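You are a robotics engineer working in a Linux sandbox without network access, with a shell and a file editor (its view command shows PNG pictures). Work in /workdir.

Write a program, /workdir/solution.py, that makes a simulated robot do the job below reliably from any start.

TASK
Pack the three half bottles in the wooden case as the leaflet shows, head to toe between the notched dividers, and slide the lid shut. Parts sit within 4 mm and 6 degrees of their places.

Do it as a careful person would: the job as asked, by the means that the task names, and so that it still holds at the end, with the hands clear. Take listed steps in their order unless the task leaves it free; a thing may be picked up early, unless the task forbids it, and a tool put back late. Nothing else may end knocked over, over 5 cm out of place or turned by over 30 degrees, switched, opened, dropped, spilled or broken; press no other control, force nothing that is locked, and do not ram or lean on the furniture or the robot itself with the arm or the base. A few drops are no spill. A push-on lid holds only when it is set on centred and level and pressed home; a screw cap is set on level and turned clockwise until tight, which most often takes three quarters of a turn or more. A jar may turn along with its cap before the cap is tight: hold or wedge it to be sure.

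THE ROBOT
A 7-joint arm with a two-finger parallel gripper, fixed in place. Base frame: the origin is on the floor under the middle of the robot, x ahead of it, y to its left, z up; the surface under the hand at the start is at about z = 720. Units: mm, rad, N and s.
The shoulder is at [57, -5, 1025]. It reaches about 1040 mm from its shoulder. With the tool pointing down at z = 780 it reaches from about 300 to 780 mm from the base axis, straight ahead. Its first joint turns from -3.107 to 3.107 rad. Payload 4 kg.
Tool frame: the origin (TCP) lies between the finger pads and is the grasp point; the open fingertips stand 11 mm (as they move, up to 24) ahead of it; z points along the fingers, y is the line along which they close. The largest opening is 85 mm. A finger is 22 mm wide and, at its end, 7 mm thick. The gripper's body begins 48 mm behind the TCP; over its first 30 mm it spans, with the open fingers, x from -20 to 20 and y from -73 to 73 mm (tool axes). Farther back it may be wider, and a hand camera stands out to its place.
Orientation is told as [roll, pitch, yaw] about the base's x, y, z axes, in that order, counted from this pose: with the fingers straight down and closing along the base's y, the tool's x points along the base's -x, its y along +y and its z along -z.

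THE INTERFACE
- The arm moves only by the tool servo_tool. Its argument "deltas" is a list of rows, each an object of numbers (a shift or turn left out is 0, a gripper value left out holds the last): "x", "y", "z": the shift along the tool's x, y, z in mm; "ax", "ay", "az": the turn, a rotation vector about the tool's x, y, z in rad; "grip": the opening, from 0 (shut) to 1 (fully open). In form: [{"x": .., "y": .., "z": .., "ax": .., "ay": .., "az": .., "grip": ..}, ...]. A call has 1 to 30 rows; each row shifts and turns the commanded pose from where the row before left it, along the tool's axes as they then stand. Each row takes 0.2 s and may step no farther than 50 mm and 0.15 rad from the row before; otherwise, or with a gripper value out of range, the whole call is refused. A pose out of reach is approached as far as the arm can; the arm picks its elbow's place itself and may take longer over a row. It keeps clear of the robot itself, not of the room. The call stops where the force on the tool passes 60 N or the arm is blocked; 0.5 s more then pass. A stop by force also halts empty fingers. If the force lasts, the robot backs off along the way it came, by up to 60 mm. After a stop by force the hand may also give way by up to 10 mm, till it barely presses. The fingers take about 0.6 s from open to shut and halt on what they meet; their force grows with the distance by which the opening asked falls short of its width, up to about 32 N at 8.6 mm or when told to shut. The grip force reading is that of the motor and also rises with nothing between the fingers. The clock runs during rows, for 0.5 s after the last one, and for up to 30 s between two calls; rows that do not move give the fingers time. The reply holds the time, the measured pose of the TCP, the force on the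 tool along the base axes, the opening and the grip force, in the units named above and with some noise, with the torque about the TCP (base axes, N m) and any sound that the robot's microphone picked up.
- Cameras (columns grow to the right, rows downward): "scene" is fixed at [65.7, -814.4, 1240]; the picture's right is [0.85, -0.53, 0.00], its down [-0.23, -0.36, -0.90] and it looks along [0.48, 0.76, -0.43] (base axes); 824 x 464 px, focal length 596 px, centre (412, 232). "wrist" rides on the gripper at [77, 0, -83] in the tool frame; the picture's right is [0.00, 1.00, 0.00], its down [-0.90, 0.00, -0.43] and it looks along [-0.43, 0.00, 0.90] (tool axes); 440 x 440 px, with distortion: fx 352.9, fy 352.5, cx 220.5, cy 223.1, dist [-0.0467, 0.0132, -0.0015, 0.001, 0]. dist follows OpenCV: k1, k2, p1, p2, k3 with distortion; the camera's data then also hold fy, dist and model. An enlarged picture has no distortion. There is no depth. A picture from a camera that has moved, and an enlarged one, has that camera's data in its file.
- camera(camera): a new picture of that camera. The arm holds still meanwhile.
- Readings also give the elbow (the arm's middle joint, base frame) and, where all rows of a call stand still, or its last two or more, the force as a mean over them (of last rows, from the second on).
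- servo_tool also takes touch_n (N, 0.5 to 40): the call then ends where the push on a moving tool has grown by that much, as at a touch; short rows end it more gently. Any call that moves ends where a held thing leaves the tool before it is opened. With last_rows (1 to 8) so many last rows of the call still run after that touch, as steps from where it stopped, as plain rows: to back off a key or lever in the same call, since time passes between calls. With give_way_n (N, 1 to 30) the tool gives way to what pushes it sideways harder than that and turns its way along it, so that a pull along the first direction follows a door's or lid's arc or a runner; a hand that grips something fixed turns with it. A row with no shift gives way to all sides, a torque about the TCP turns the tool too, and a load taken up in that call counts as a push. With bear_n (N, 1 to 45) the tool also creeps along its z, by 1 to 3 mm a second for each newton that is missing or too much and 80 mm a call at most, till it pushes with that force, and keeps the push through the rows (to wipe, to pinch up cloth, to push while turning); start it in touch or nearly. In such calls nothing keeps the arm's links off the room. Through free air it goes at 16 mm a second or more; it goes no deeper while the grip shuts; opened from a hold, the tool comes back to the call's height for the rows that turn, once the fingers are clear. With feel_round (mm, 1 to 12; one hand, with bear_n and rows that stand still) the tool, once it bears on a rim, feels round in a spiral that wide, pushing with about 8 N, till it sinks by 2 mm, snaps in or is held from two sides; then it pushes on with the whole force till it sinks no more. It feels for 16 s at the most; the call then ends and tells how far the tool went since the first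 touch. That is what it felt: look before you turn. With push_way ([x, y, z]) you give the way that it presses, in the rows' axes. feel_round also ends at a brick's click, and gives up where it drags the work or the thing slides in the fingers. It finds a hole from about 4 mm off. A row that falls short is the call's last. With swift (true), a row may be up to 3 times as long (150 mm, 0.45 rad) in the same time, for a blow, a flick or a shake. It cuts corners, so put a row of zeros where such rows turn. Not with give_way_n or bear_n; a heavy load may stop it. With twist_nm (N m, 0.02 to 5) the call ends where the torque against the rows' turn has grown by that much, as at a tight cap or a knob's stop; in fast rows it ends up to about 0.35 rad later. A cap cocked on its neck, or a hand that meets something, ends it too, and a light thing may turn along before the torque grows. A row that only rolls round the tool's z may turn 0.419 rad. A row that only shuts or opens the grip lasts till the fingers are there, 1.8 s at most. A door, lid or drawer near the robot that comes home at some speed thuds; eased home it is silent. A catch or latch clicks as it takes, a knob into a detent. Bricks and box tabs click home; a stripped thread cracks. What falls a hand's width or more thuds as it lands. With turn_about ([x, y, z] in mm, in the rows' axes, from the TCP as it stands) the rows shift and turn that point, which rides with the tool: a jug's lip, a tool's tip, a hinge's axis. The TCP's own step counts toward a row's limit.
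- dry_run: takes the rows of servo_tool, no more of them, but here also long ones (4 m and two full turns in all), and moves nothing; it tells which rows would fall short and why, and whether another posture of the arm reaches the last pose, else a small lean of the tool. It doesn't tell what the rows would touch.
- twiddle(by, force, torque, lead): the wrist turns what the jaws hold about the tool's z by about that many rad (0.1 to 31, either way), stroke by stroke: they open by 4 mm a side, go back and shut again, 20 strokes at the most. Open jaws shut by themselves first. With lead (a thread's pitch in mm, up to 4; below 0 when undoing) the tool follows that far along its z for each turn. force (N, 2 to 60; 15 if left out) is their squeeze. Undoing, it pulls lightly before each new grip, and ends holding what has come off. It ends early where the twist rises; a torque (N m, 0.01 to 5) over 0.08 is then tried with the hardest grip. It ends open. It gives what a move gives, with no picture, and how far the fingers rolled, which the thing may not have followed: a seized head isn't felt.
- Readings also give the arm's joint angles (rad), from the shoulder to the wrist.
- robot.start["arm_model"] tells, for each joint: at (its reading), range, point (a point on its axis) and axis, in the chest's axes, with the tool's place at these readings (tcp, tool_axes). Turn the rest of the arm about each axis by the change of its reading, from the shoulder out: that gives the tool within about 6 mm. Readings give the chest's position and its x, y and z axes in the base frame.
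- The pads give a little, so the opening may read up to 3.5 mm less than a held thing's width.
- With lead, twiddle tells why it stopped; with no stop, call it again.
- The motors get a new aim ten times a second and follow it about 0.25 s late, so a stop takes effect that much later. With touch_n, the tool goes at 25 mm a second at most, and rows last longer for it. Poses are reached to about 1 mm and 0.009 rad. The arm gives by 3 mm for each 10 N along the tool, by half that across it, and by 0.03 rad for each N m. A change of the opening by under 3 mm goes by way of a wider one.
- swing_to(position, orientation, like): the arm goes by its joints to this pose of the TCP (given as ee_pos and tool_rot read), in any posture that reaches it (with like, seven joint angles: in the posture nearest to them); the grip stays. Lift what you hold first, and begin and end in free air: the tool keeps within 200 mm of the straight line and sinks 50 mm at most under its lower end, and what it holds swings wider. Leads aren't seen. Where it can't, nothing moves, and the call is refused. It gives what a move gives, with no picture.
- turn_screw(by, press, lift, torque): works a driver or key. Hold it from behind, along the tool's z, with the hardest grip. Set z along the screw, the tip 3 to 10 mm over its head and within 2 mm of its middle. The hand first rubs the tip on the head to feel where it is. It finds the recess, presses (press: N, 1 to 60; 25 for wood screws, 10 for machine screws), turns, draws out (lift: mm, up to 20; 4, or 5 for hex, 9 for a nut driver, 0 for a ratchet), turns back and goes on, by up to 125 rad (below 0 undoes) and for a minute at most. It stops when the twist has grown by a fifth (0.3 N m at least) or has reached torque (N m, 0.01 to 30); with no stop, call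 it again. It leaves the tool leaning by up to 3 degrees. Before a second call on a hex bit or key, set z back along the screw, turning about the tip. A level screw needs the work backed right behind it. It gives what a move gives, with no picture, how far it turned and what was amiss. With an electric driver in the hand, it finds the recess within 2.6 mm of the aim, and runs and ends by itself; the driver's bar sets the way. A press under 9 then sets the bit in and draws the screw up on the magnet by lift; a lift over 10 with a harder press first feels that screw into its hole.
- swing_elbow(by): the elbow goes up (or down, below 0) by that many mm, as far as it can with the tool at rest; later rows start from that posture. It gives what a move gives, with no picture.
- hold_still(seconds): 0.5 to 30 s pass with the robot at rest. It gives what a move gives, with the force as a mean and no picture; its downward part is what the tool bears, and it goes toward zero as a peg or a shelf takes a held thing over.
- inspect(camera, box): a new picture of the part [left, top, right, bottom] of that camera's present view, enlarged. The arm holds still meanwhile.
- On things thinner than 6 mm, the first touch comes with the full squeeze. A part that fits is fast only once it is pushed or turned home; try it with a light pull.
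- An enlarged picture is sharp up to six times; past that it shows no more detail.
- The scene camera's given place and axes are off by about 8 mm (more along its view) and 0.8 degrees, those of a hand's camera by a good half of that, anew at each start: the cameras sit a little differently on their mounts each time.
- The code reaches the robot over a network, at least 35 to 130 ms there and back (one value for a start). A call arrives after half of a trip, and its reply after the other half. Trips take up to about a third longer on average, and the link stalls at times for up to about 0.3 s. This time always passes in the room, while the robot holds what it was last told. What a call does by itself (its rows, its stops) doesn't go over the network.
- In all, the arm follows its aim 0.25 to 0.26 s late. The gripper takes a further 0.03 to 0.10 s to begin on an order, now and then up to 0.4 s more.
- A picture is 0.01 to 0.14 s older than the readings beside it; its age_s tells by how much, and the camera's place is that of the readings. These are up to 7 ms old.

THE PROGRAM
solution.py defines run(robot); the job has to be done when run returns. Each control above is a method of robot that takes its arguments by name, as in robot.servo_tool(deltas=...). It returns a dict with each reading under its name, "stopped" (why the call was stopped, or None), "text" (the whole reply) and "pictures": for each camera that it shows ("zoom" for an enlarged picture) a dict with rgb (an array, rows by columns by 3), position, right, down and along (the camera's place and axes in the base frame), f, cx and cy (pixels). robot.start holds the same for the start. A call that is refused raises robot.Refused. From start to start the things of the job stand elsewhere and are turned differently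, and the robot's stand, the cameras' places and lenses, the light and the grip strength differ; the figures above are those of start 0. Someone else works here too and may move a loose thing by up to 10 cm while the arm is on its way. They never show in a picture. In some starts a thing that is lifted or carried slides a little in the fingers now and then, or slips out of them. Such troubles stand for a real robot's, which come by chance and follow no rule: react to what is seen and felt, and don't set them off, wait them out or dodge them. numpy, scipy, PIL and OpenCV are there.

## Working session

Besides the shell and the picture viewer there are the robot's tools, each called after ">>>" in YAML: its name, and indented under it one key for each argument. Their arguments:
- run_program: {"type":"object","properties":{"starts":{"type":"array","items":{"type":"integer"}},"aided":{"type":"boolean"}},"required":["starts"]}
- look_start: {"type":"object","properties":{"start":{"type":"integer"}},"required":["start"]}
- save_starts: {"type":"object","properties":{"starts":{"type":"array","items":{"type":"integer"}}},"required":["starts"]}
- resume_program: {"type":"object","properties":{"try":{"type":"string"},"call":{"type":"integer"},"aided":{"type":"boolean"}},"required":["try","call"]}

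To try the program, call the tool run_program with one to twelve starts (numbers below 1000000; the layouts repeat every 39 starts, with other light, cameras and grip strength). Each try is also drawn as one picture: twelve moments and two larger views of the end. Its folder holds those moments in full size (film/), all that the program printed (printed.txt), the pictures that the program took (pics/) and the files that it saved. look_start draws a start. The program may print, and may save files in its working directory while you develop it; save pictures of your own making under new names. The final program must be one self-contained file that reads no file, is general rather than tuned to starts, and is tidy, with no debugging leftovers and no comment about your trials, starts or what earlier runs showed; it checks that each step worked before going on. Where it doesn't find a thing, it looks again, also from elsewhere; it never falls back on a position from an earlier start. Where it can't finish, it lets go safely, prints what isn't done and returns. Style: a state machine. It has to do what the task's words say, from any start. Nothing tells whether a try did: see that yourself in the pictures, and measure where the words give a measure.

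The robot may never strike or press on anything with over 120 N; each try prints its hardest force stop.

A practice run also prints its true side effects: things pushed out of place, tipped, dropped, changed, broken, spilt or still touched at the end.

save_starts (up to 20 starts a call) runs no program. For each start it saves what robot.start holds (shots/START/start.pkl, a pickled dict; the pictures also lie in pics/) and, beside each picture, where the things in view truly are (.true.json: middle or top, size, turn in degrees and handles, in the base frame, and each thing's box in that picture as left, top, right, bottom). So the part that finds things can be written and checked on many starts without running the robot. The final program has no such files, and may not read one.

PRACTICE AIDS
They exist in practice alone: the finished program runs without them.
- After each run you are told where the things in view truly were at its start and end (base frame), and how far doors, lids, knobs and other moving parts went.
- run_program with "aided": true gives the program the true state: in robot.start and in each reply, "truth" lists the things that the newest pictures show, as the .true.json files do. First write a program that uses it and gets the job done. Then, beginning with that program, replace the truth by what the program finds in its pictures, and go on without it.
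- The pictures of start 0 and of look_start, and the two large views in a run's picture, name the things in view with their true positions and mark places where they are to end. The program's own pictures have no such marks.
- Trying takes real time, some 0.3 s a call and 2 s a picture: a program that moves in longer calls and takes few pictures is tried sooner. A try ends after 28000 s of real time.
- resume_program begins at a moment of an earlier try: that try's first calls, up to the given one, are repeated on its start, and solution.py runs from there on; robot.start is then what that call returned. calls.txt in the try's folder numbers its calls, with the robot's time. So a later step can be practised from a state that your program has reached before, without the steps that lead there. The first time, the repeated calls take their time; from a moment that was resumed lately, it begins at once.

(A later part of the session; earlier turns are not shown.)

```bash
cd /workdir && cat src/c_vision.py src/d_parts.py
```

```text
# ---------------------------------------------------------------- pictures

class Shot:
    """A picture of the wrist camera, with the camera's place as the robot tells it."""

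    def __init__(self, picture):
        self.rgb = picture["rgb"].astype(np.float32)
        self.told = pose(picture["position"])
        axes = np.c_[picture["right"], picture["down"], picture["along"]]
        self.told[:3, :3] = Rotation.from_matrix(axes).as_matrix()
        self.tool = self.told @ inverse(CAMERA_ON_TOOL)
        self.focal = np.array([picture["f"], picture.get("fy", picture["f"])])
        self.centre = np.array([picture["cx"], picture["cy"]]) - 0.5
        self.dist = picture.get("dist", np.zeros(5))
        self.layers = {}

    def project(self, local):
        """The pixels of points given in the camera's frame."""
        depth = np.maximum(local[..., 2], 1.0)
        x, y = np.clip(local[..., 0] / depth, -2, 2), np.clip(local[..., 1] / depth, -2, 2)
        k1, k2, p1, p2, k3 = self.dist
        r2 = x * x + y * y
        gain = 1 + r2 * (k1 + r2 * (k2 + r2 * k3))
        u = x * gain + 2 * p1 * x * y + p2 * (r2 + 2 * x * x)
        v = y * gain + p1 * (r2 + 2 * y * y) + 2 * p2 * x * y
        return np.stack([u, v], -1) * self.focal + self.centre

    def inside(self, pixels, margin=3):
        height, width = self.rgb.shape[:2]
        u, v = pixels[..., 0], pixels[..., 1]
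        return (u > margin) & (v > margin) & (u < width - 1 - margin) & (v < height - 1 - margin)

    def layer(self, name):
        """The picture as one value for each pixel that is high on a kind of surface, or as colour."""
        if name not in self.layers:
            root = 16 * np.sqrt(cv2.GaussianBlur(self.rgb, (0, 0), 0.6) + 4)
            red, green, blue = root[..., 0], root[..., 1], root[..., 2]
            if name == "pale":
                image = (0.6 * red + 0.7 * green - 0.3 * blue)[..., None]
            elif name == "dark":
                image = np.dstack([1.8 * red - 0.9 * green - 0.7 * blue, 0.4 * (red + green + blue)])
            else:
                image = np.dstack([(red + green + blue) / 3, red - green, 0.5 * (red + green) - blue])
            self.layers[name] = image
        return self.layers[name]


def sample(image, pixels):
    """An image's channels at pixels of any shape."""
    where = [pixels[..., 1], pixels[..., 0]]
    return np.stack([ndimage.map_coordinates(image[..., k], where, order=1, mode="nearest")
                     for k in range(image.shape[2])], -1)


def behind_boxes(eye, points, boxes):
    """Which points the boxes (pairs of corners) hide from the eye."""
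    hidden = np.zeros(points.shape[:-1], bool)
    ray = points - eye
    ray = np.where(np.abs(ray) < 1e-6, 1e-6, ray)
    end = 1 - 1.0 / np.linalg.norm(ray, axis=-1)
    for low, high in boxes:
        first, second = (np.asarray(low) - eye) / ray, (np.asarray(high) - eye) / ray
        enter, leave = np.minimum(first, second).max(-1), np.maximum(first, second).min(-1)
        hidden |= (enter < leave) & (enter < end) & (leave > 0)
    return hidden


def finger_boxes(opening):
    """Boxes in the tool's frame that enclose the fingers and their links."""
    half, tip = opening / 2, tip_reach(opening)
    boxes = []
    for low, high in (((-13, half - 2, tip - 40), (13, half + 14, tip + 2)),
                      ((-21, half - 3, -90), (21, half + 35, tip - 36))):
        boxes += [(low, high), ((low[0], -high[1], low[2]), (high[0], -low[1], high[2]))]
    return boxes


# ---------------------------------------------------------------- what the parts look like

def edge(start, end, inward, spacing=5.0):
    """Points along a straight edge: rows of place, direction and the way onto its lit face."""
    start, end = np.array(start, float), np.array(end, float)
    count = max(1, round(norm(end - start) / spacing))
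    places = start + np.outer((np.arange(count) + 0.5) / count, end - start)
    direction = (end - start) / norm(end - start)
    return np.c_[places, np.tile(direction, (count, 1)), np.tile(inward, (count, 1))]


def shrunk(low, high, by=0.3):
    return np.array(low, float) + by, np.array(high, float) - by


class Solid:
    """Boxes (pairs of corners) that the hand has to keep out of."""

    def __init__(self, solids):
        self.solids = solids

    def distance(self, points):
        """How far the nearest of the points keeps from them."""
        return min(np.linalg.norm(points - np.clip(points, low, high), axis=1).min() for low, high in self.solids)


class Shape(Solid):
    """A part's sharp edges, and the boxes by which it hides things."""

    layer = "pale"
    symmetry = 1
    posture = np.eye(4)
    plane = lowest = 0.0

    def __init__(self, edges, boxes, solids=None):
        super().__init__(solids or boxes)
        self.points, self.boxes = np.vstack(edges), boxes

    def edges(self, eye):
        return self.points[~behind_boxes(eye, self.points[:, :3], self.boxes)]

    def outline(self):
        """The edges by which the part is searched for: those that lie in one level plane in its posture."""
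        return self.points[np.abs(self.points[:, 2] - self.plane) < 1.0]


class CaseShape(Shape):
    plane = CASE_RIM

    def __init__(self):
        a, b, top, low = CASE_HALF_X, CASE_HALF_Y, CASE_RIM, GROOVE_LOW
        inner_a, inner_b = a - WALL, b - WALL
        edges = [edge((-a, -b, top), (-a, b, top), X),
                 edge((-inner_a, 3 - inner_b, top), (-inner_a, inner_b - 3, top), -X),
                 edge((a, 3 - inner_b, low), (a, inner_b - 3, low), -X),
                 edge((inner_a, 3 - inner_b, low), (inner_a, inner_b - 3, low), X)]
        boxes = [shrunk((-a, -b, 0), (-inner_a, b, top)), shrunk((inner_a, -b, 0), (a, b, low))]
        solids = [*boxes, ((-a, -b, 0), (a, b, CASE_FLOOR)), ((-a, -b, 0), (a, -inner_b, top)),
                  ((-a, inner_b, 0), (a, b, top))]
        for s in (-1, 1):
            edges.append(edge((2 - a, s * b, top), (a - 2, s * b, top), -s * Y))
            edges.append(edge((a, s * (SLOT_BACK + 1), top), (a, s * (b - 1), top), -X, 2.0))
            for start, end in ((3 - inner_a, -SLOT_X - 8), (8 - SLOT_X, SLOT_X - 8), (SLOT_X + 8, inner_a)):
                edges.append(edge((start, s * inner_b, top), (end, s * inner_b, top), s * Y))
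            for slot in (-SLOT_X, SLOT_X):
                edges.append(edge((slot - 3, s * SLOT_BACK, top), (slot + 3, s * SLOT_BACK, top), s * Y, 2.0))
            boxes.append(shrunk((-a, min(s * b, s * SLOT_BACK), 0), (a, max(s * b, s * SLOT_BACK), top)))
        super().__init__(edges, boxes, solids)


def arc(centre, radius, first, second, angles, inward):
    """Points on a circle in the plane of two directions, as rows like those of an edge."""
    cos, sin = np.cos(angles)[:, None], np.sin(angles)[:, None]
    return np.c_[centre + radius * (cos * first + sin * second), cos * second - sin * first,
                 np.tile(inward, (len(angles), 1))]


class DividerShape(Shape):
    """A standing divider: dark ones have two wide notches, pale ones have one."""

    symmetry = 2
    plane = lowest = DIVIDER_HALF_HEIGHT

    def __init__(self, layer, notches_up):
        self.layer, self.notches_up = layer, notches_up
        outer, middle = (BODY_NOTCH, NECK_NOTCH) if layer == "dark" else (NECK_NOTCH, BODY_NOTCH)
        self.notches = [(-NOTCH_PITCH, outer), (0.0, middle), (NOTCH_PITCH, outer)]
        self.land = (middle + NOTCH_PITCH - outer) / 2
        end, half, top = DIVIDER_HALF_LENGTH - 0.3, DIVIDER_HALF_THICK, DIVIDER_HALF_HEIGHT
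        stops = [-end, *(x + s * r for x, r in self.notches for s in (-1, 1) if notches_up), end]
        edges = []
        for start, stop in zip(stops[::2], stops[1::2]):
            edges += [edge((start + 2, s * half, top), (stop - 2, s * half, top), -s * Y, 4.0) for s in (-1, 1)]
            edges += [edge((x, -2.5, top), (x, 2.5, top), s * X, 1.0) for x, s in ((start, 1), (stop, -1))]
        if notches_up:
            edges += [arc(np.array([x, s * half, top]), r, -Z, X, np.linspace(-0.9, 0.9, round(r / 2.5)), -s * Y)
                      for x, r in self.notches for s in (-1, 1)]
        super().__init__(edges, [shrunk((-end, -half, -top), (end, half, -11.5 if notches_up else top))],
                         [((-end, -half, -top), (end, half, top))])


class FallenDividerShape(Shape):
    """A divider in any pose: the outlines of both its faces. It is searched for lying flat."""

    layer = "colour"
    plane = lowest = DIVIDER_HALF_THICK
    posture = turned(X, math.pi / 2)

    def __init__(self, standing):
        end, half, top = DIVIDER_HALF_LENGTH - 0.5, DIVIDER_HALF_THICK, DIVIDER_HALF_HEIGHT
        up = Z if standing.notches_up else -Z
        stops = [-end, *(x + s * r for x, r in standing.notches for s in (-1, 1)), end]
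        edges = []
        for face in (half * Y, -half * Y):
            edges.append(edge(face - top * up - (end - 4) * X, face - top * up + (end - 4) * X, up, 8.0))
            edges += [edge(face + s * end * X - 15 * up, face + s * end * X + 15 * up, -s * X) for s in (-1, 1)]
            edges += [edge(face + top * up + (start + 2) * X, face + top * up + (stop - 2) * X, -up)
                      for start, stop in zip(stops[::2], stops[1::2])]
            for x, radius in standing.notches:
                centre = face + top * up + x * X
                edges.append(arc(centre, radius, -up, X, np.linspace(-1.35, 1.35, round(radius / 2)), up))
                edges[-1][:, 6:] = (edges[-1][:, :3] - centre) / radius
        super().__init__(edges, standing.boxes, standing.solids)

    def edges(self, eye):
        toward = eye - self.points[:, :3]
        toward /= np.linalg.norm(toward, axis=1, keepdims=True)
        on_face = toward[:, 1] * np.sign(self.points[:, 1]) > 0.2
        on_rim = (toward * self.points[:, 6:]).sum(1) < -0.35
        return self.points[on_face | on_rim]

    def outline(self):
        rows = self.points[self.points[:, 1] > 0]
        return (rows.reshape(-1, 3) @ self.posture[:3, :3].T).reshape(-1, 9)


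class LidShape(Shape):
    plane = LID_THICK

    def __init__(self):
        a, b, top = LID_HALF_X, LID_HALF_Y, LID_THICK
        inner, half = a - BATTEN_WIDTH, BATTEN_HALF_LENGTH
        edges = [edge((-a, 6 - b, top), (-a, b - 6, top), X),
                 edge((a, 2 - half, BATTEN_TOP), (a, half - 2, BATTEN_TOP), -X),
                 edge((inner, 2 - half, BATTEN_TOP), (inner, half - 2, BATTEN_TOP), X)]
        for s in (-1, 1):
            edges.append(edge((10 - a, s * b, top), (inner - 5, s * b, top), -s * Y))
            edges.append(edge((inner + 2, s * half, BATTEN_TOP), (a - 2, s * half, BATTEN_TOP), -s * Y, 3.0))
        super().__init__(edges, [shrunk((-a, -b, 0), (a, b, top)), shrunk((inner, -half, 0), (a, half, BATTEN_TOP))])

    def outline(self):
        rows = self.points[self.points[:, 6] <= 0]
        return np.vstack([rows, self.points[self.points[:, 0] == -LID_HALF_X]])


class BottleShape(Shape):
    """A lying bottle: its silhouette, and the rims of its label and its capsule."""

    layer = "colour"
    PROFILE = np.array([(-113, 30), (26, 30), (33, 28.8), (40, 26.2), (46, 22.5), (52, 18), (57, 15.3),
                        (64, 14.3), (117, 14.6)])
    LABEL, CAPSULE = (-70.8, 9.0), (65.0, 119.5)
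    lowest = BOTTLE_RADIUS

    def __init__(self):
        super().__init__([self.outline()], [((-120, -25, -25), (35, 25, 25)), ((35, -13, -13), (120, 13, 13))],
                         [((-120, -30, -30), (35, 30, 30)), ((35, -15, -15), (120, 15, 15))])

    def distance(self, points):
        points = points[np.argsort(np.hypot(points[:, 1], points[:, 2]) + np.maximum(np.abs(points[:, 0]) - 120, 0))[:200]]
        x, radial = points[:, :1], np.hypot(points[:, 1:2], points[:, 2:])
        stations = np.linspace(-BOTTLE_HALF_LENGTH, BOTTLE_HALF_LENGTH, 81)
        return np.hypot(x - stations, np.maximum(radial - np.interp(stations, *self.PROFILE.T), 0)).min()

    def edges(self, eye):
        distance = math.hypot(eye[1], eye[2])
        toward = np.array([0, eye[1], eye[2]]) / distance
        across = np.cross(X, toward)
        x = np.r_[np.arange(-112, 28, 5.0), np.arange(30, 64, 5.0), np.arange(68, 117, 2.5)]
        radius = np.interp(x, *self.PROFILE.T)
        slope = (np.interp(x + 2, *self.PROFILE.T) - np.interp(x - 2, *self.PROFILE.T)) / 4
        cos = np.clip((radius + slope * (eye[0] - x)) / distance, -0.9, 0.9)[:, None]
        rows = []
        for s in (-1, 1):
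            outward = cos * toward + s * np.sqrt(1 - cos ** 2) * across
            rows.append(np.c_[x[:, None] * X + radius[:, None] * outward, X + slope[:, None] * outward, -outward])
        for x, radius, count in [*((x, BOTTLE_RADIUS, 16) for x in self.LABEL), (self.CAPSULE[0], 14.4, 10)]:
            rows.append(arc(x * X, radius, toward, across, np.linspace(-0.9, 0.9, count), X))
        tip_side = toward if eye[0] < BOTTLE_HALF_LENGTH else -toward
        rows.append(arc(self.CAPSULE[1] * X, 13.7, tip_side, across, np.linspace(-0.8, 0.8, 8), X))
        return np.vstack(rows)

    def outline(self):
        return self.edges(np.array([0, 0, 1e4]))


# ---------------------------------------------------------------- finding and fitting

LEVEL = (0, 1, 5)
UPRIGHT = (0, 1, 2, 5)
FREE = (0, 1, 2, 3, 4, 5)


class Fit:
    """A part's pose, how many of its edge points are in view, and the share of them that bears the pose out.

    The weakest share counts only the edges that hold the pose in its least supported direction.
    """

    def __init__(self, place, seen, share=0.0, weakest=0.0):
        self.pose, self.seen, self.share, self.weakest = place, seen, share, weakest

    @property
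    def merit(self):
        return math.sqrt(self.seen) * (0.7 * self.share + 0.3 * self.weakest - 0.5)


class Vision:
    """Finds the parts in wrist pictures, and learns how the camera really sits on the hand."""

    def __init__(self):
        self.mount = np.eye(4)

    def camera(self, shot):
        return shot.told @ self.mount

    def pixels(self, shot, points):
        return shot.project(carried(inverse(self.camera(shot)), points))

    def in_view(self, shot, points, others=()):
        """Which points are in the picture and hidden neither by the fingers nor by other parts."""
        eye = self.camera(shot)[:3, 3]
        clear = shot.inside(self.pixels(shot, points))
        for boxes, place in [(finger_boxes(shot.opening), shot.tool), *others]:
            back = inverse(place)
            clear &= ~behind_boxes(carried(back, eye), carried(back, points), boxes)
        return clear

    def match_edges(self, shot, shape, place, reach, others=()):
        """For each edge point in view: the nearest fitting edge in the picture, within reach (mm)."""
        eye = carried(inverse(place), self.camera(shot)[:3, 3])
        rows = shape.edges(eye)
        rows = rows[self.in_view(shot, carried(place, rows[:, :3]), others)]
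< truncated lines 323-367 >
...t = step[len(freedom):-1] * size if calibrate else np.zeros(6)
                level = pose(place[:3, 3], yaw_of(place) * Z)
                return (level @ pose(move[:3], move[3:]) @ inverse(level) @ place,
                        self.mount @ pose(remount[:3], remount[3:]))

            def miss(step):
                moved, mount = changed(step)
                return step[-1] + np.concatenate([
                    ((shot.project(carried(inverse(shot.told @ mount) @ moved, points)) - found) * normal).sum(1)
                    for shot, (points, found, normal, _, _) in zip(shots, matches)])

            step = np.zeros(len(freedom) + 6 * calibrate + 1)
            start = miss(step)
            slopes = np.stack([(miss(1e-3 * unit) - start) / 1e-3 for unit in np.eye(len(step))], 1)
            damping = np.diag(np.r_[np.full(len(step) - 1, 0.01), 20.0])
            for tolerance in np.geomspace(1.0, 0.25, 8):
                misses = start + slopes @ step
                trust = weights / (1 + (misses / np.maximum(tolerance * reach * scales, 0.4)) ** 2) ** 2
                step = -np.linalg.solve(slopes.T @ (trust[:, None] * slopes) + damping, slopes.T @ (trust * start))
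            misses = miss(step)
            place, self.mount = changed(step)
        good = (weights > 0) & (np.abs(misses) < np.maximum(0.7 * scales, 0.9))
        holds = slopes[:, [k for k, axis in enumerate(freedom) if axis < 2]] ** 2
        return Fit(place, len(good), good.mean(), min(good @ holds / (holds.sum(0) + 1), default=1.0))

    def edge_field(self, shots, layer, points):
        """Over level grids of points: how strongly, and which way, edges run there in all the pictures."""
        field, cover = np.zeros(points.shape[:-1], np.complex64), np.zeros(points.shape[:-1], np.float32)
        for shot, (level, grid) in itertools.product(shots, enumerate(points)):
            flat = sample(shot.layer(layer), self.pixels(shot, grid))
            slope = (ndimage.gaussian_filter(flat, (0.8, 0.8, 0), order=(0, 1, 0))
                     + 1j * ndimage.gaussian_filter(flat, (0.8, 0.8, 0), order=(1, 0, 0)))
            slope, noise = ((slope ** 2).sum(2), 12) if layer == "colour" else (slope[..., 0], 4)
            weight = ndimage.binary_erosion(self.in_view(shot, grid), iterations=2)
            field[level] += weight * slope / (np.abs(slope) + noise)
            cover[level] += weight
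        return ndimage.gaussian_filter(field / np.maximum(cover, 1 if len(points) == 1 else 2), (0, 0.6, 0.6))

    def search(self, shots, shape, height, count, around=None):
        """Poses at which the pictures look most like the shape, best first.

        They are level and at the height; or, around a given place, at any tilt and from that height up.
        """
        if around is None:
            eyes = np.array([self.camera(shot)[:2, 3] for shot in shots])
            low, high, cell, levels, tilts = eyes.min(0) - 420, eyes.max(0) + 420, (2.5, 2.5, 8), 1, [0.0]
        else:
            low, high, cell, levels = around[:2] - 250, around[:2] + 250, (3.2, 3.2, 8), 20
            tilts = np.arange(-5, 6) * 0.14
        size = [levels, *(fft.next_fast_len(int(n)) for n in (high - low)[::-1] / cell[0])]
        points = np.stack(np.indices(size)[::-1], -1) * cell + np.r_[low, height + shape.plane]
        spectrum = fft.fftn(self.edge_field(shots, shape.layer, points))
        outline = shape.outline()
        places = outline[:, :3] * (1, 1, 0)
        normals = 1j * (outline[:, 3] + 1j * outline[:, 4])
        normals *= np.sign(normals.real * outline[:, 6] + normals.imag * outline[:, 7]) / np.abs(normals)
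        peaks = []
        for yaw, tilt in itertools.product(np.arange(0, 2 * math.pi / shape.symmetry, cell[0] / 52), tilts):
            turn = turned(Z, yaw) @ turned(Y, tilt)
            template = np.zeros(size, np.complex64)
            cells = np.round(carried(turn, places) / cell).astype(int)[:, ::-1] % size
            np.add.at(template, tuple(cells.T), (normals * np.exp(1j * yaw)) ** (2 if shape.layer == "colour" else 1))
            score = fft.ifftn(spectrum * np.conj(fft.fftn(template))).real / len(places)
            lowest = int(110 * abs(math.sin(tilt)) / cell[2])
            best = np.ascontiguousarray(score[lowest:].max(0))
            tops = (best >= cv2.dilate(best, np.ones((9, 9), np.uint8))) & (best > max(0.1, 0.5 * best.max()))
            for row, column in np.argwhere(tops):
                middle = points[lowest + score[lowest:, row, column].argmax(), row, column] - shape.plane * turn[:3, 2]
                peaks.append((best[row, column], middle, yaw, turn))
        chosen = []
        for _, middle, yaw, turn in sorted(peaks, key=lambda peak: -peak[0]):
            if all(norm((middle - other[:3, 3]) * (1, 1, 0.5)) > 12
                   or abs(wrapped(shape.symmetry * (yaw - yaw_of(other)))) > 0.4 for other in chosen):
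                chosen.append(shifted(turn, middle))
                if len(chosen) == count:
                    break
        return [place @ shape.posture for place in chosen]

    def colour(self, shots, place, points):
        """The median colour at points of a part; None where too few of them are in view."""
        points = carried(place, points)
        colours = np.vstack([sample(shot.rgb, self.pixels(shot, points[self.in_view(shot, points)])) for shot in shots])
        return np.median(colours, axis=0) + 1 if len(colours) >= 8 else None


# ---------------------------------------------------------------- the parts, and how to hold them

class Grasp:
    """The tool's pose in a part's frame as it holds the part, and as it comes to grip it if that differs."""

    def __init__(self, tool, width, gap, cost, approach=None):
        self.tool, self.approach = tool, tool if approach is None else approach
        self.width, self.opening, self.release, self.cost = width, width + gap, width + 5, cost


class Part:
    """A thing to pack, with its seat in the case's frame.

    Its pose is where it was last seen and its home where it first lay, on its stand; both may be None.
    """

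    view = (300.0, 0.4)
    least_share = 0.7
    droop = 30.0  # how far it may hang down after a slide in the fingers

    def __init__(self, name, shape, seat, stand=None):
        self.name, self.shape, self.seat, self.stand = name, shape, seat, stand
        self.fallen_shape = shape
        self.pose = self.home = None
        self.packed = False
        self.moves = self.setbacks = 0

    def has_colour(self, vision, shots, place):
        """Whether what has this part's shape at a pose has its colour too."""
        return True

    def straightened(self, place):
        """Of the poses that look alike, the one that the part is described by."""
        return place

    def lift_from(self, place):
        """How far the part has to rise from a pose to pass over the case."""
        corners = [corner for box in self.shape.solids for corner in itertools.product(*zip(*box))]
        return max(30.0, TABLE_Z + CASE_RIM + self.droop - carried(place, corners)[:, 2].min())


class Divider(Part):
    rest_height = TABLE_Z + 25.0
    weight = 0.5
    view = (300.0, 0.0)
    THICK = 2 * DIVIDER_HALF_THICK
    END_LAND = DIVIDER_HALF_LENGTH - 12.0

    def __init__(self, wood, lower):
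        height = CASE_FLOOR + DIVIDER_HALF_HEIGHT * (1 if lower else 3)
        stand = Solid([((-50, -20, -25), (50, 20, -19)), ((-50, -20, -25), (-34, 20, -10)), ((34, -20, -25), (50, 20, -10))])
        super().__init__(f"{'lower' if lower else 'upper'} {wood} divider", DividerShape(wood, lower),
                         pose((-SLOT_X if wood == "dark" else SLOT_X, 0, height), math.pi / 2 * Z), stand)
        self.fallen_shape = FallenDividerShape(self.shape)
        self.wood, self.lower = wood, lower
        self.nudge = np.zeros(3)  # how the slots pushed it aside when it did not go in
        self.lands = [s * x for x in (self.shape.land, self.END_LAND) for s in (-1, 1)]

    def has_colour(self, vision, shots, place):
        colour = vision.colour(shots, place, [(x + dx, 0, z) for x in self.lands for dx in (-6, 0, 6) for z in (8, 17)])
        return colour is not None and (colour[1] < 0.66 * colour[0]) == (self.wood == "dark")

    def pinch(self, spin, along, depth, pitch, twist=0.0):
        """By the faces, from the top edge. With a twist, the fingers tip a lying divider up as they shut."""
        tips = (along, 0, DIVIDER_HALF_HEIGHT - depth - 8 * abs(math.sin(pitch)) * bool(twist))
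        tool = turned(Z, spin) @ backed(tool_pose(tips, math.pi, -pitch * Y), tip_reach(self.THICK))
        hinge = pose(-DIVIDER_HALF_HEIGHT * Z)
        return Grasp(tool, self.THICK, 16 + 20 * abs(twist), abs(pitch) + 4 * abs(twist) + abs(along) / 150,
                     hinge @ turned(X, twist) @ inverse(hinge) @ tool)

    def slotting_grasps(self):
        """Beside the middle notch, pitched so that the camera sees the divider's end."""
        along = self.shape.land if self.lower else 42.0
        return [self.pinch(spin, along, 13, pitch) for spin in (0, math.pi) for pitch in (0.25, 0.35)]

    def pinches(self, place):
        """All grasps by the faces that suit the way the divider stands or lies."""
        twists = [0.0] if place[2, 2] > 0.7 else -np.sign(place[2, 1]) * np.array([0, 0.3, 0.45, 0.6])
        return [self.pinch(spin, along, 15, pitch, twist) for spin, along, pitch, twist in
                itertools.product((0, math.pi), self.lands, np.arange(-2, 3) * 0.3, twists)]

    def spans(self, place):
        """The grasps by the edges of a lying divider: on its lands, or with a finger in a wide notch."""
        back = -DIVIDER_HALF_HEIGHT if self.lower else DIVIDER_HALF_HEIGHT
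        strips = [(x, 2 * DIVIDER_HALF_HEIGHT, abs(x) / 150) for x in self.lands]
        strips += [(x, 9.5, 1.5) for x, radius in self.shape.notches if radius == BODY_NOTCH]
        face_up = turned(X, -math.copysign(math.pi / 2, place[2, 1]))
        grasps = []
        for (along, width, cost), heading, pitch, depth in itertools.product(strips, (0, math.pi), (0, -0.3, 0.3), (12, 6.5)):
            tips = (DIVIDER_HALF_THICK - depth + 11 * abs(math.sin(pitch))) * Z
            tool = pose((along, 0, back - math.copysign(width / 2, back))) @ face_up @ tool_pose(tips, heading, pitch * Y)
            grasps.append(Grasp(backed(tool, tip_reach(width)), width, 12, cost + 2 * abs(pitch) - depth / 10))
        return grasps


class Bottle(Part):
    """Its pose leaves out its roll, which is the turn of its label from the top."""

    rest_height = TABLE_Z + 43.0
    weight = 6.5
    least_share = 0.55
    BALANCE, GRIP_DEPTH, WALL_LEAN = -20.0, 10.0, 0.38
    ANGLE_STEP = 0.02

    def __init__(self, wine, side):
        stand = Solid([((-96, -43, -43), (96, 43, -37)), ((-92, -43, -43), (-78, 43, -10)), ((78, -43, -43), (92, 43, -10))])
        super().__init__(f"{wine} bottle", BottleShape(),
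                         pose((0, side * NOTCH_PITCH, 43.5), (0 if side else math.pi) * Z), stand)
        self.wine, self.side = wine, side
        self.roll, self.label = 0.0, None

    def has_colour(self, vision, shots, place):
        capsule = np.vstack([arc(x * X, NECK_RADIUS, Z, Y, np.linspace(-0.7, 0.7, 5), X)[:, :3]
                             for x in np.linspace(72, 114, 8)])
        colour = vision.colour(shots, place, capsule)
        if colour is None:
            return False
        red, green, blue = colour
        if green < 0.45 * red and blue < 0.45 * red:
            return self.wine == "red"
        return self.wine == "white" if blue < 0.45 * green else self.wine == "rose" and blue > max(0.75 * red, 70)

    def straightened(self, place):
        return pose(place[:3, 3], yaw_of(place) * Z) @ turned(Y, -math.asin(place[2, 0]))

    def unrolled_print(self, vision, shot):
        """The print on the bottle's upper side, unrolled: rows go round the bottle."""
        x, angle = np.meshgrid(np.arange(-65, 4, 0.7), np.arange(-52, 53) * self.ANGLE_STEP)
        surface = np.dstack([x, -BOTTLE_RADIUS * np.sin(angle), BOTTLE_RADIUS * np.cos(angle)])
        grey = sample(shot.rgb, vision.pixels(shot, carried(self.pose, surface)))[..., 1]
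        grey /= np.percentile(grey, 80, axis=1, keepdims=True) + 20
        return ndimage.gaussian_filter(grey, 1.0) - ndimage.gaussian_filter(grey, (12, 1.0))

    def read_roll(self, vision, shots):
        """Measure the roll against the label as it first lay, on top; a label out of sight is underneath."""
        prints = [self.unrolled_print(vision, shot) for shot in shots]
        if self.label is None:
            self.label = prints[0]
        rows, matches = len(self.label), []
        for seen, shift in itertools.product(prints, range(-65, 66)):
            now, then = seen[max(0, shift):rows + min(0, shift)], self.label[max(0, -shift):rows + min(0, -shift), 4:-4]
            matches.append((cv2.matchTemplate(now, then, cv2.TM_CCOEFF_NORMED).max() * math.sqrt(len(now) / rows), shift))
        likeness, shift = max(matches)
        _p('    roll', self.name, 'was %.2f' % self.roll, 'seen %.2f (%.2f)' % (shift * self.ANGLE_STEP, likeness))  #DBG
        if likeness > 0.3:
            self.roll = shift * self.ANGLE_STEP
        elif abs(self.roll) < 1.0:
            self.roll = math.pi

    def grasp(self, style, lean):
        """About the bottle's point of balance; a style is a heading, a pitch and an offset along the bottle."""
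        heading, pitch, offset = style
        tool = pose((self.BALANCE + offset, 0, 0), lean * X) @ tool_pose((0, 0, 0), heading, pitch * Y)
        return Grasp(backed(tool, tip_reach(2 * BOTTLE_RADIUS) - self.GRIP_DEPTH), 2 * BOTTLE_RADIUS, 9,
                     1.5 * abs(pitch) + abs(offset) / 25 + 0.2 * abs(lean))

    @staticmethod
    def styles():
        return itertools.product((0, math.pi), np.arange(-3, 4) * 0.1, (0, -34, 25))


class Lid(Part):
    rest_height = TABLE_Z + 26.0
    weight = 2.0
    droop = 75.0
    view = (370.0, 0.4)
    HOME_DEPTH = 2 * CASE_HALF_X - WALL

    def __init__(self):
        super().__init__("lid", LidShape(), self.in_grooves(self.HOME_DEPTH))

    @staticmethod
    def in_grooves(depth, height=0.0):
        """The lid's pose in the case's frame with its nose so far inside the mouth and so high over the grooves' floor."""
        return pose((CASE_HALF_X + LID_HALF_X - depth, 0, GROOVE_LOW + height))

    @staticmethod
    def grasps():
        """By the batten, leaning along it no farther than keeps the camera off it."""
        for heading, lean in itertools.product((-math.pi / 2, math.pi / 2), np.arange(-7, 8) * 0.15):
            tips = (LID_HALF_X - BATTEN_WIDTH / 2, 0, LID_THICK + 1.5 + 11 * abs(math.sin(lean)))
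            tool = backed(tool_pose(tips, heading, lean * X), tip_reach(BATTEN_WIDTH))
            if tool[2, 0] > -0.45:
                yield Grasp(tool, BATTEN_WIDTH, 20, 2 * abs(lean))
```

```bash
cd /workdir && sed -n 318,372p src/c_vision.py; cat src/e_scene.py src/f_plan.py
```

```text
    def match_edges(self, shot, shape, place, reach, others=()):
        """For each edge point in view: the nearest fitting edge in the picture, within reach (mm)."""
        eye = carried(inverse(place), self.camera(shot)[:3, 3])
        rows = shape.edges(eye)
        rows = rows[self.in_view(shot, carried(place, rows[:, :3]), others)]
        if not len(rows):
            return rows[:, :3], np.zeros((0, 2)), np.zeros((0, 2)), np.zeros(0), np.zeros(0)
        at, ahead, within = (self.pixels(shot, carried(place, rows[:, :3] + offset))
                             for offset in (0, 0.5 * rows[:, 3:6], 0.5 * rows[:, 6:9]))
        along = (ahead - at) / np.maximum(np.linalg.norm(ahead - at, axis=1, keepdims=True), 1e-9)
        normal = along[:, ::-1] * (1, -1)
        normal *= np.where(((within - at) * normal).sum(1) < 0, -1, 1)[:, None]
        scale = shot.focal[0] / np.linalg.norm(rows[:, :3] - eye, axis=1)
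        radius = np.maximum(reach * scale, 2.0)
        steps = np.arange(-math.ceil(radius.max()) - 2, math.ceil(radius.max()) + 2.1, 0.5)
        grid = (at[:, None, None] + steps[None, :, None, None] * normal[:, None, None]
                + np.array([-1.2, 0, 1.2])[None, None, :, None] * along[:, None, None])
        profile = sample(shot.layer(shape.layer), grid).mean(2)
        slope = 2 * ndimage.gaussian_filter1d(profile, 1.4, axis=1, order=1, mode="nearest")
        rise = np.linalg.norm(slope if shape.layer == "colour" else np.maximum(slope, 0), axis=2)
        peak = (rise >= np.roll(rise, 1, 1)) & (rise > np.roll(rise, -1, 1)) & (np.abs(steps) <= radius[:, None])
        merit = np.where(peak, np.minimum(rise, 12) * np.exp(-(steps / radius[:, None]) ** 2), 0)
        best = np.clip(merit.argmax(1), 1, len(steps) - 2)
        each = np.arange(len(rows))
        before, strength, after = (rise[each, best + k] for k in (-1, 0, 1))
        offset = steps[best] + 0.25 * (before - after) / np.minimum(before - 2 * strength + after, -1e-6)
        found = (merit.max(1) > 0) & (strength > 1.5)
        weight = np.where(found, np.clip(strength / 6, 0, 1), 0)
        return rows[:, :3], at + np.where(found, offset, 0)[:, None] * normal, normal, weight, scale

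    def fit(self, shots, shape, place, freedom=LEVEL, reaches=(6, 3, 1.5, 1), others=(), calibrate=False):
        """Move a part's pose, and if asked the camera's mount, until its edges lie on the pictures'.

        The freedom names shifts along and turns about level axes that head the way the part does.
        """
        freedom = list(freedom)
        size = np.array([1, 1, 1, 0.005, 0.005, 0.005])
        misses = weights = np.zeros(0)
        for reach in reaches:
            matches = [self.match_edges(shot, shape, place, reach, others) for shot in shots]
            weights = np.concatenate([match[3] for match in matches])
            if np.count_nonzero(weights) < 12:
                return Fit(place, len(weights))
            scales = np.concatenate([match[4] for match in matches])

            def changed(step):
                move = np.zeros(6)
                move[freedom] = step[:len(freedom)]
                move *= size
                remount = step[len(freedom):-1] * size if calibrate else np.zeros(6)
                level = pose(place[:3, 3], yaw_of(place) * Z)
                return (level @ pose(move[:3], move[3:]) @ inverse(level) @ place,
                        self.mount @ pose(remount[:3], remount[3:]))

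            def miss(step):


# ---------------------------------------------------------------- what is on the table

class Scene:
    """What is known of the things on the table, and how pictures bring it up to date."""

    def __init__(self):
        self.vision = Vision()
        self.case_shape, self.case = CaseShape(), None
        # The leaflet's order; the middle bottle goes in last, as the hand needs its room for the outer ones.
        self.bottles = [Bottle("rose", 1), Bottle("red", -1), Bottle("white", 0)]
        self.parts = [Divider("dark", True), Divider("pale", True), *self.bottles,
                      Divider("dark", False), Divider("pale", False), Lid()]

    def seat(self, part):
        return self.case @ part.seat

    def others(self, part):
        """The shapes and poses of everything known but a part, or but the case for None."""
        things = [(other.shape, other.pose) for other in self.parts if other is not part and other.pose is not None]
        return things if part is None else [(self.case_shape, self.case), *things]

    def obstacles(self, part):
        return self.others(part) + [(other.stand, other.home) for other in self.parts
                                    if other.stand and other.home is not None]

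    def cradles(self):
        return [bottle.home for bottle in self.bottles if bottle.home is not None]

    def free_cradles(self, bottle, shunned):
        """The places on the rack that no other bottle lies in or across, and that are not next to a shunned one."""
        others = [other for other in self.bottles if other is not bottle and other.pose is not None]
        axis = np.outer(np.linspace(-110, 110, 12), X)
        return [cradle for cradle in self.cradles() if apart(cradle, shunned.pose)[0] > (10 if shunned is bottle else 100)
                and all(other.shape.distance(carried(inverse(other.pose) @ cradle, axis)) > 33 for other in others)]

    def is_cradled(self, bottle):
        return any(distance < 20 and angle < 0.06 for distance, angle in (apart(bottle.pose, cradle) for cradle in self.cradles()))

    def is_seated(self, part):
        offset = inverse(self.seat(part)) @ part.pose
        along = abs(offset[0, 0]) if isinstance(part, Divider) else offset[0, 0]
        return norm(offset[:3, 3] * (1, 1, 0.6)) < 2.8 and along > math.cos(0.05) and offset[2, 2] > 0.95

    def lid_depth(self, place):
        """How far the nose of the lid at a pose is in the grooves, or None."""
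        offset = inverse(self.case) @ place
        x, y, z = carried(offset, -LID_HALF_X * X)
        engaged = -CASE_HALF_X < x < CASE_HALF_X - 6 and abs(y) < 7 and abs(z - GROOVE_LOW) < 7
        return CASE_HALF_X - x if engaged and norm(turn_of(offset)) < 0.1 else None

    def fit(self, shots, part, place, freedom, reaches):
        """Fit a part, or the case for None, minding what the other things hide."""
        shape = self.case_shape if part is None else part.fallen_shape if freedom == FREE else part.shape
        fit = self.vision.fit(shots, shape, place, freedom, reaches,
                              [(other.boxes, where) for other, where in self.others(part)])
        _p('    fit', part.name if part else 'case', _sh(fit.pose), 'share %.2f/%d wk %.2f' % (fit.share, fit.seen, fit.weakest), 'd', _d(place, fit.pose))  #DBG
        return fit

    def set_case(self, place):
        self.case = place
        for part in self.parts:
            if part.packed:
                part.pose = self.seat(part)

    def spot_case(self, shots):
        """Where something like the case stands, as yet with any of its sides as the mouth; or None."""
        fits = [self.fit(shots, None, place, UPRIGHT, (10, 6, 3, 2, 1))
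                for place in self.vision.search(shots, self.case_shape, TABLE_Z, 4)]
        return max((fit for fit in fits if fit.seen > 150), key=lambda fit: fit.share, default=None)

    def calibrate(self, shots, place):
        """Learn the camera's mount and the case's pose from pictures all round it; tells whether they agree."""
        trials = []
        for quarter in range(4):
            vision = Vision()
            trials.append((vision.fit(shots, self.case_shape, place @ turned(Z, quarter * math.pi / 2), UPRIGHT,
                                      (24, 18, 12, 8, 5, 3, 2, 1.5, 1, 1), calibrate=True), vision))
            _p('    calibrated', _sh(trials[-1][0].pose), trials[-1][0].share, vision.mount[:3, 3].round(2), turn_of(vision.mount).round(4))  #DBG
        fit, vision = max(trials, key=lambda trial: trial[0].merit)
        if fit.share > 0.8:
            self.vision = vision
            self.set_case(fit.pose)
        return fit.share > 0.8

    def track_case(self, shots, freedom=LEVEL):
        """Measure the case near where it was; tells whether it is there."""
        fit = self.fit(shots, None, self.case, freedom, (8, 4, 2, 1))
        if fit.share > 0.6 and fit.weakest > 0.4:
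            self.set_case(fit.pose)
        return fit.share > 0.6 and fit.weakest > 0.4

    def retrace_case(self, shots):
        """Search for the case after it was moved; tells whether it was found."""
        found = self.spot_case(shots)
        if found is None:
            return False
        trials = [self.fit(shots, None, shifted(found.pose, (self.case - found.pose)[2, 3] * Z)
                           @ turned(Z, quarter * math.pi / 2), LEVEL, (8, 4, 2, 1)) for quarter in range(4)]
        fit = max(trials, key=lambda trial: trial.merit)
        if fit.share > 0.7:
            self.set_case(fit.pose)
        return fit.share > 0.7

    def identify(self, shots, part, places, freedom=LEVEL):
        """The best fit of a part that starts from any of the places and is no other part; or None."""
        twins = [other.pose for other in self.parts if other is not part and type(other) is type(part)
                 and other.pose is not None]
        fits = [self.fit(shots, part, place, freedom, (8, 5, 3, 2, 1)) for place in places]
        for fit in sorted(fits, key=lambda fit: -fit.merit):
            fit.pose = part.straightened(fit.pose)
            if (fit.share >= part.least_share and fit.weakest > 0.3 and fit.seen > 40
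                    and all(apart(fit.pose, twin)[0] > 12 for twin in twins)
                    and part.has_colour(self.vision, shots, fit.pose)):
                return fit
        return None

    def spot_level(self, shots, part):
        """Search for a part that lies as it does on its stand."""
        return self.identify(shots, part, self.vision.search(shots, part.shape, part.rest_height, 6))

    def spot_fallen(self, shots, part, around):
        """Search around a place for a part that may lie in any way."""
        shapes = dict.fromkeys((part.shape, part.fallen_shape))
        return self.identify(shots, part, [place for shape in shapes for place in self.vision.search(
            shots, shape, TABLE_Z + shape.lowest, 40 // len(shapes), around)], FREE)

    def set_part(self, shots, part, place):
        """Take a measured pose, made exact where the part rests on its stand or in the grooves."""
        level = pose((*place[:2, 3], part.rest_height), yaw_of(place) * Z)
        depth = self.lid_depth(place) if isinstance(part, Lid) else None
        distance, angle = apart(place, level)
        if depth is not None:
            place = self.case @ part.in_grooves(depth)
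        elif 0 < distance < 3 and angle < 0.04:
            place = self.fit(shots, part, level, LEVEL, (3, 2, 1)).pose
        part.pose = place
        if isinstance(part, Bottle):
            part.read_roll(self.vision, shots)


# ---------------------------------------------------------------- planning

class State(enum.Enum):
    SURVEY = enum.auto()
    CHOOSE = enum.auto()
    FIND = enum.auto()
    SEARCH = enum.auto()
    PLAN = enum.auto()
    PICK = enum.auto()
    CARRY = enum.auto()
    SLOT_DIVIDER = enum.auto()
    ROLL_BOTTLE = enum.auto()
    SEAT_BOTTLE = enum.auto()
    SLIDE_LID = enum.auto()
    SET_ASIDE = enum.auto()
    CHECK = enum.auto()
    PRESS_HOME = enum.auto()
    RECOVER = enum.auto()
    PUT_BACK = enum.auto()
    FINISH = enum.auto()
    DONE = enum.auto()


class Way:
    """How to move a part: a grasp, the tool's poses where it grips and where it lets go, and the state that ends it."""

    def __init__(self, cost, grasp, start, put, state, run_up=110 * Z):
        self.cost, self.grasp, self.put, self.state, self.run_up = cost + grasp.cost, grasp, put, state, run_up
        self.pick = start @ grasp.approach

    @property
    def goal(self):
        return self.put @ inverse(self.grasp.tool)


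class Planner:
    """Finds ways for one part that the arm can go and on which the hand touches nothing."""

    def __init__(self, kinematics, scene, part):
        self.kinematics, self.scene, self.part = kinematics, scene, part
        self.obstacles = scene.obstacles(part)
        self.known = {}

    def effort(self, tool, run_up=110 * Z, lifts=True):
        """A cost that grows as the arm nears its limits at a pose or on the way to it."""
        key = (tool.tobytes(), run_up.tobytes(), lifts)
            least = min(self.kinematics.margin(place, lifts * self.part.weight) for place in (tool, shifted(tool, run_up)))
            self.known[key] = 2 * max(0, 0.3 - least) if least > 0 else math.inf

    def room(self, tool, opening):
        """How far the hand keeps from the table and from the other things as it comes to a pose or rises from it."""
        key = (tool.tobytes(), opening)
            stops = [backed(tool, back) for back in (0, 6, 14, 25, 45)]
            stops += [shifted(stop, up * Z) for stop in (stops[0], stops[-1]) for up in (20, 45)]
            points = np.vstack([carried(stop, hand_points(opening)) for stop in stops])
            points = points[points[:, 2] < TABLE_Z + 200]
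            self.known[key] = min(points[:, 2].min() - TABLE_Z + 1, *(
                shape.distance(carried(inverse(place), points)) for shape, place in self.obstacles))

    def cheapest(self, ways, lifts=True):
        """The best of the ways, or None; the arm's effort and little room for the hand add to their costs."""
        ways, best = list(ways), None
        for way in ways:
            way.cost += self.effort(way.pick, lifts=lifts) + self.effort(way.put, way.run_up, lifts)
        for way in sorted(ways, key=lambda way: way.cost):
            if way.cost >= (best.cost if best else math.inf):
                break
            room = self.room(way.pick, way.grasp.opening)
            if room > 1.5:
                room = min(room, self.room(way.put, way.grasp.release))
            way.cost += 0.2 * max(0, 4 - room)
            if room > 1.5 and (best is None or way.cost < best.cost):
                best = way
        return best

    # ------------------------------------------------------------ dividers

    def into_slots(self):
        """Near the floor the hand is too wide for the end wall, so a lower divider slides the last bit by itself."""
        start, seat = self.part.pose, self.scene.seat(self.part)
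        return self.cheapest(Way(height / 5, grasp, start, seat @ pose(height * Z, spin * Z) @ grasp.tool, State.SLOT_DIVIDER)
                             for grasp in self.part.slotting_grasps() for spin in (0, math.pi) for height in range(0, 16, 2))

    def onto_end_wall(self, start, grasps):
        """Stand it on the case's closed end, where it can be gripped anew."""
        stand = self.scene.case @ pose((WALL / 2 + 1 - CASE_HALF_X, 0, CASE_RIM + DIVIDER_HALF_HEIGHT))
        return self.cheapest(Way(0, grasp, start, stand @ turned(Z, spin) @ grasp.tool, State.SET_ASIDE)
                             for grasp in grasps for spin in (-math.pi / 2, math.pi / 2))

    def across_corner(self):
        """Lay a lying divider across a corner of the case, where a finger can get under it."""
        part, ways = self.part, []
        lying = turned(X, math.copysign(math.pi / 2, part.pose[2, 1]))
        for side, inset, spin in itertools.product((-1, 1), (50, 68), (0, math.pi)):
            middle = (WALL / 2 + inset - CASE_HALF_X, side * (CASE_HALF_Y - WALL / 2 - inset), CASE_RIM + DIVIDER_HALF_THICK)
            goal = self.scene.case @ pose(middle, (side * math.pi / 4 + spin) * Z) @ lying
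            onward = self.onto_end_wall(goal, part.pinches(goal))
            if onward:
                ways += [Way(onward.cost, grasp, part.pose, goal @ grasp.tool, State.SET_ASIDE)
                         for grasp in part.spans(part.pose)]
        return self.cheapest(ways)

    # ------------------------------------------------------------ bottles

    def into_notches(self, start, roll, errors):
        """Next to a wall the hand leans toward the middle of the case. The label ends off the top by one of the errors."""
        bottle, seat, ways = self.part, self.scene.seat(self.part), []
        for style, extra in itertools.product(bottle.styles(), (0, -0.06, 0.06, -0.12, 0.12)):
            lean = bottle.WALL_LEAN * bottle.side + extra
            put = seat @ bottle.grasp(style, lean).tool
            if self.effort(put) < math.inf:
                ways += [Way(3 * abs(extra) + abs(error) / max(errors), bottle.grasp(style, roll + lean - error), start, put,
                             State.SEAT_BOTTLE) for error in errors if abs(wrapped(roll + lean - error)) < 1.05]
        return self.cheapest(ways)

    def label_up(self):
        return self.into_notches(self.part.pose, self.part.roll, (0, -0.04, 0.04))

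    def label_anyhow(self, start):
        return self.into_notches(start, self.part.roll, np.arange(-15, 16) * 0.2)

    def label_error(self, way):
        """The roll that the bottle lacks to end with its label on top when it goes a way to its seat."""
        return -wrapped(self.part.roll + turn_of(inverse(self.scene.seat(self.part)) @ way.goal)[0])

    def rolled(self, goal, error, least, cost, state):
        """Ways to a goal on which the bottle rolls by as much of an error as the hand has room for."""
        bottle = self.part
        turns = {np.clip(error, -most, most) for most in (1.2, 1.0, 0.8, 0.6, 0.45, 0.3, 0.2, least)}
        for style, lean in itertools.product(bottle.styles(), np.arange(-10, 11) * 0.1):
            grasp = bottle.grasp(style, lean)
            if self.effort(bottle.pose @ grasp.tool, lifts=False) < math.inf:
                yield from (Way(cost + 3 * abs(error - turn), grasp, bottle.pose, goal @ turned(X, turn) @ grasp.tool, state)
                            for turn in turns if abs(lean + turn) < 1.05)

    def in_place(self, error):
        """Roll it where it lies, in a cradle or in its notches."""
        return self.cheapest(self.rolled(self.part.pose, error, 0.1, 0, State.ROLL_BOTTLE), lifts=False)

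    def into_cradle(self, cradles):
        """Lay it in one of the cradles from which it can go on to its seat."""
        ways = []
        for cradle in cradles:
            onward = self.label_anyhow(cradle)
            if onward:
                ways += self.rolled(cradle, self.label_error(onward), 0, onward.cost, State.SET_ASIDE)
        return self.cheapest(ways)

    # ------------------------------------------------------------ the lid

    def into_grooves(self):
        seat = self.scene.seat(self.part)
        return self.cheapest(Way(0, grasp, self.part.pose, seat @ grasp.tool, State.SLIDE_LID, 275 * seat[:3, 0] + 40 * Z)
                             for grasp in self.part.grasps())
```

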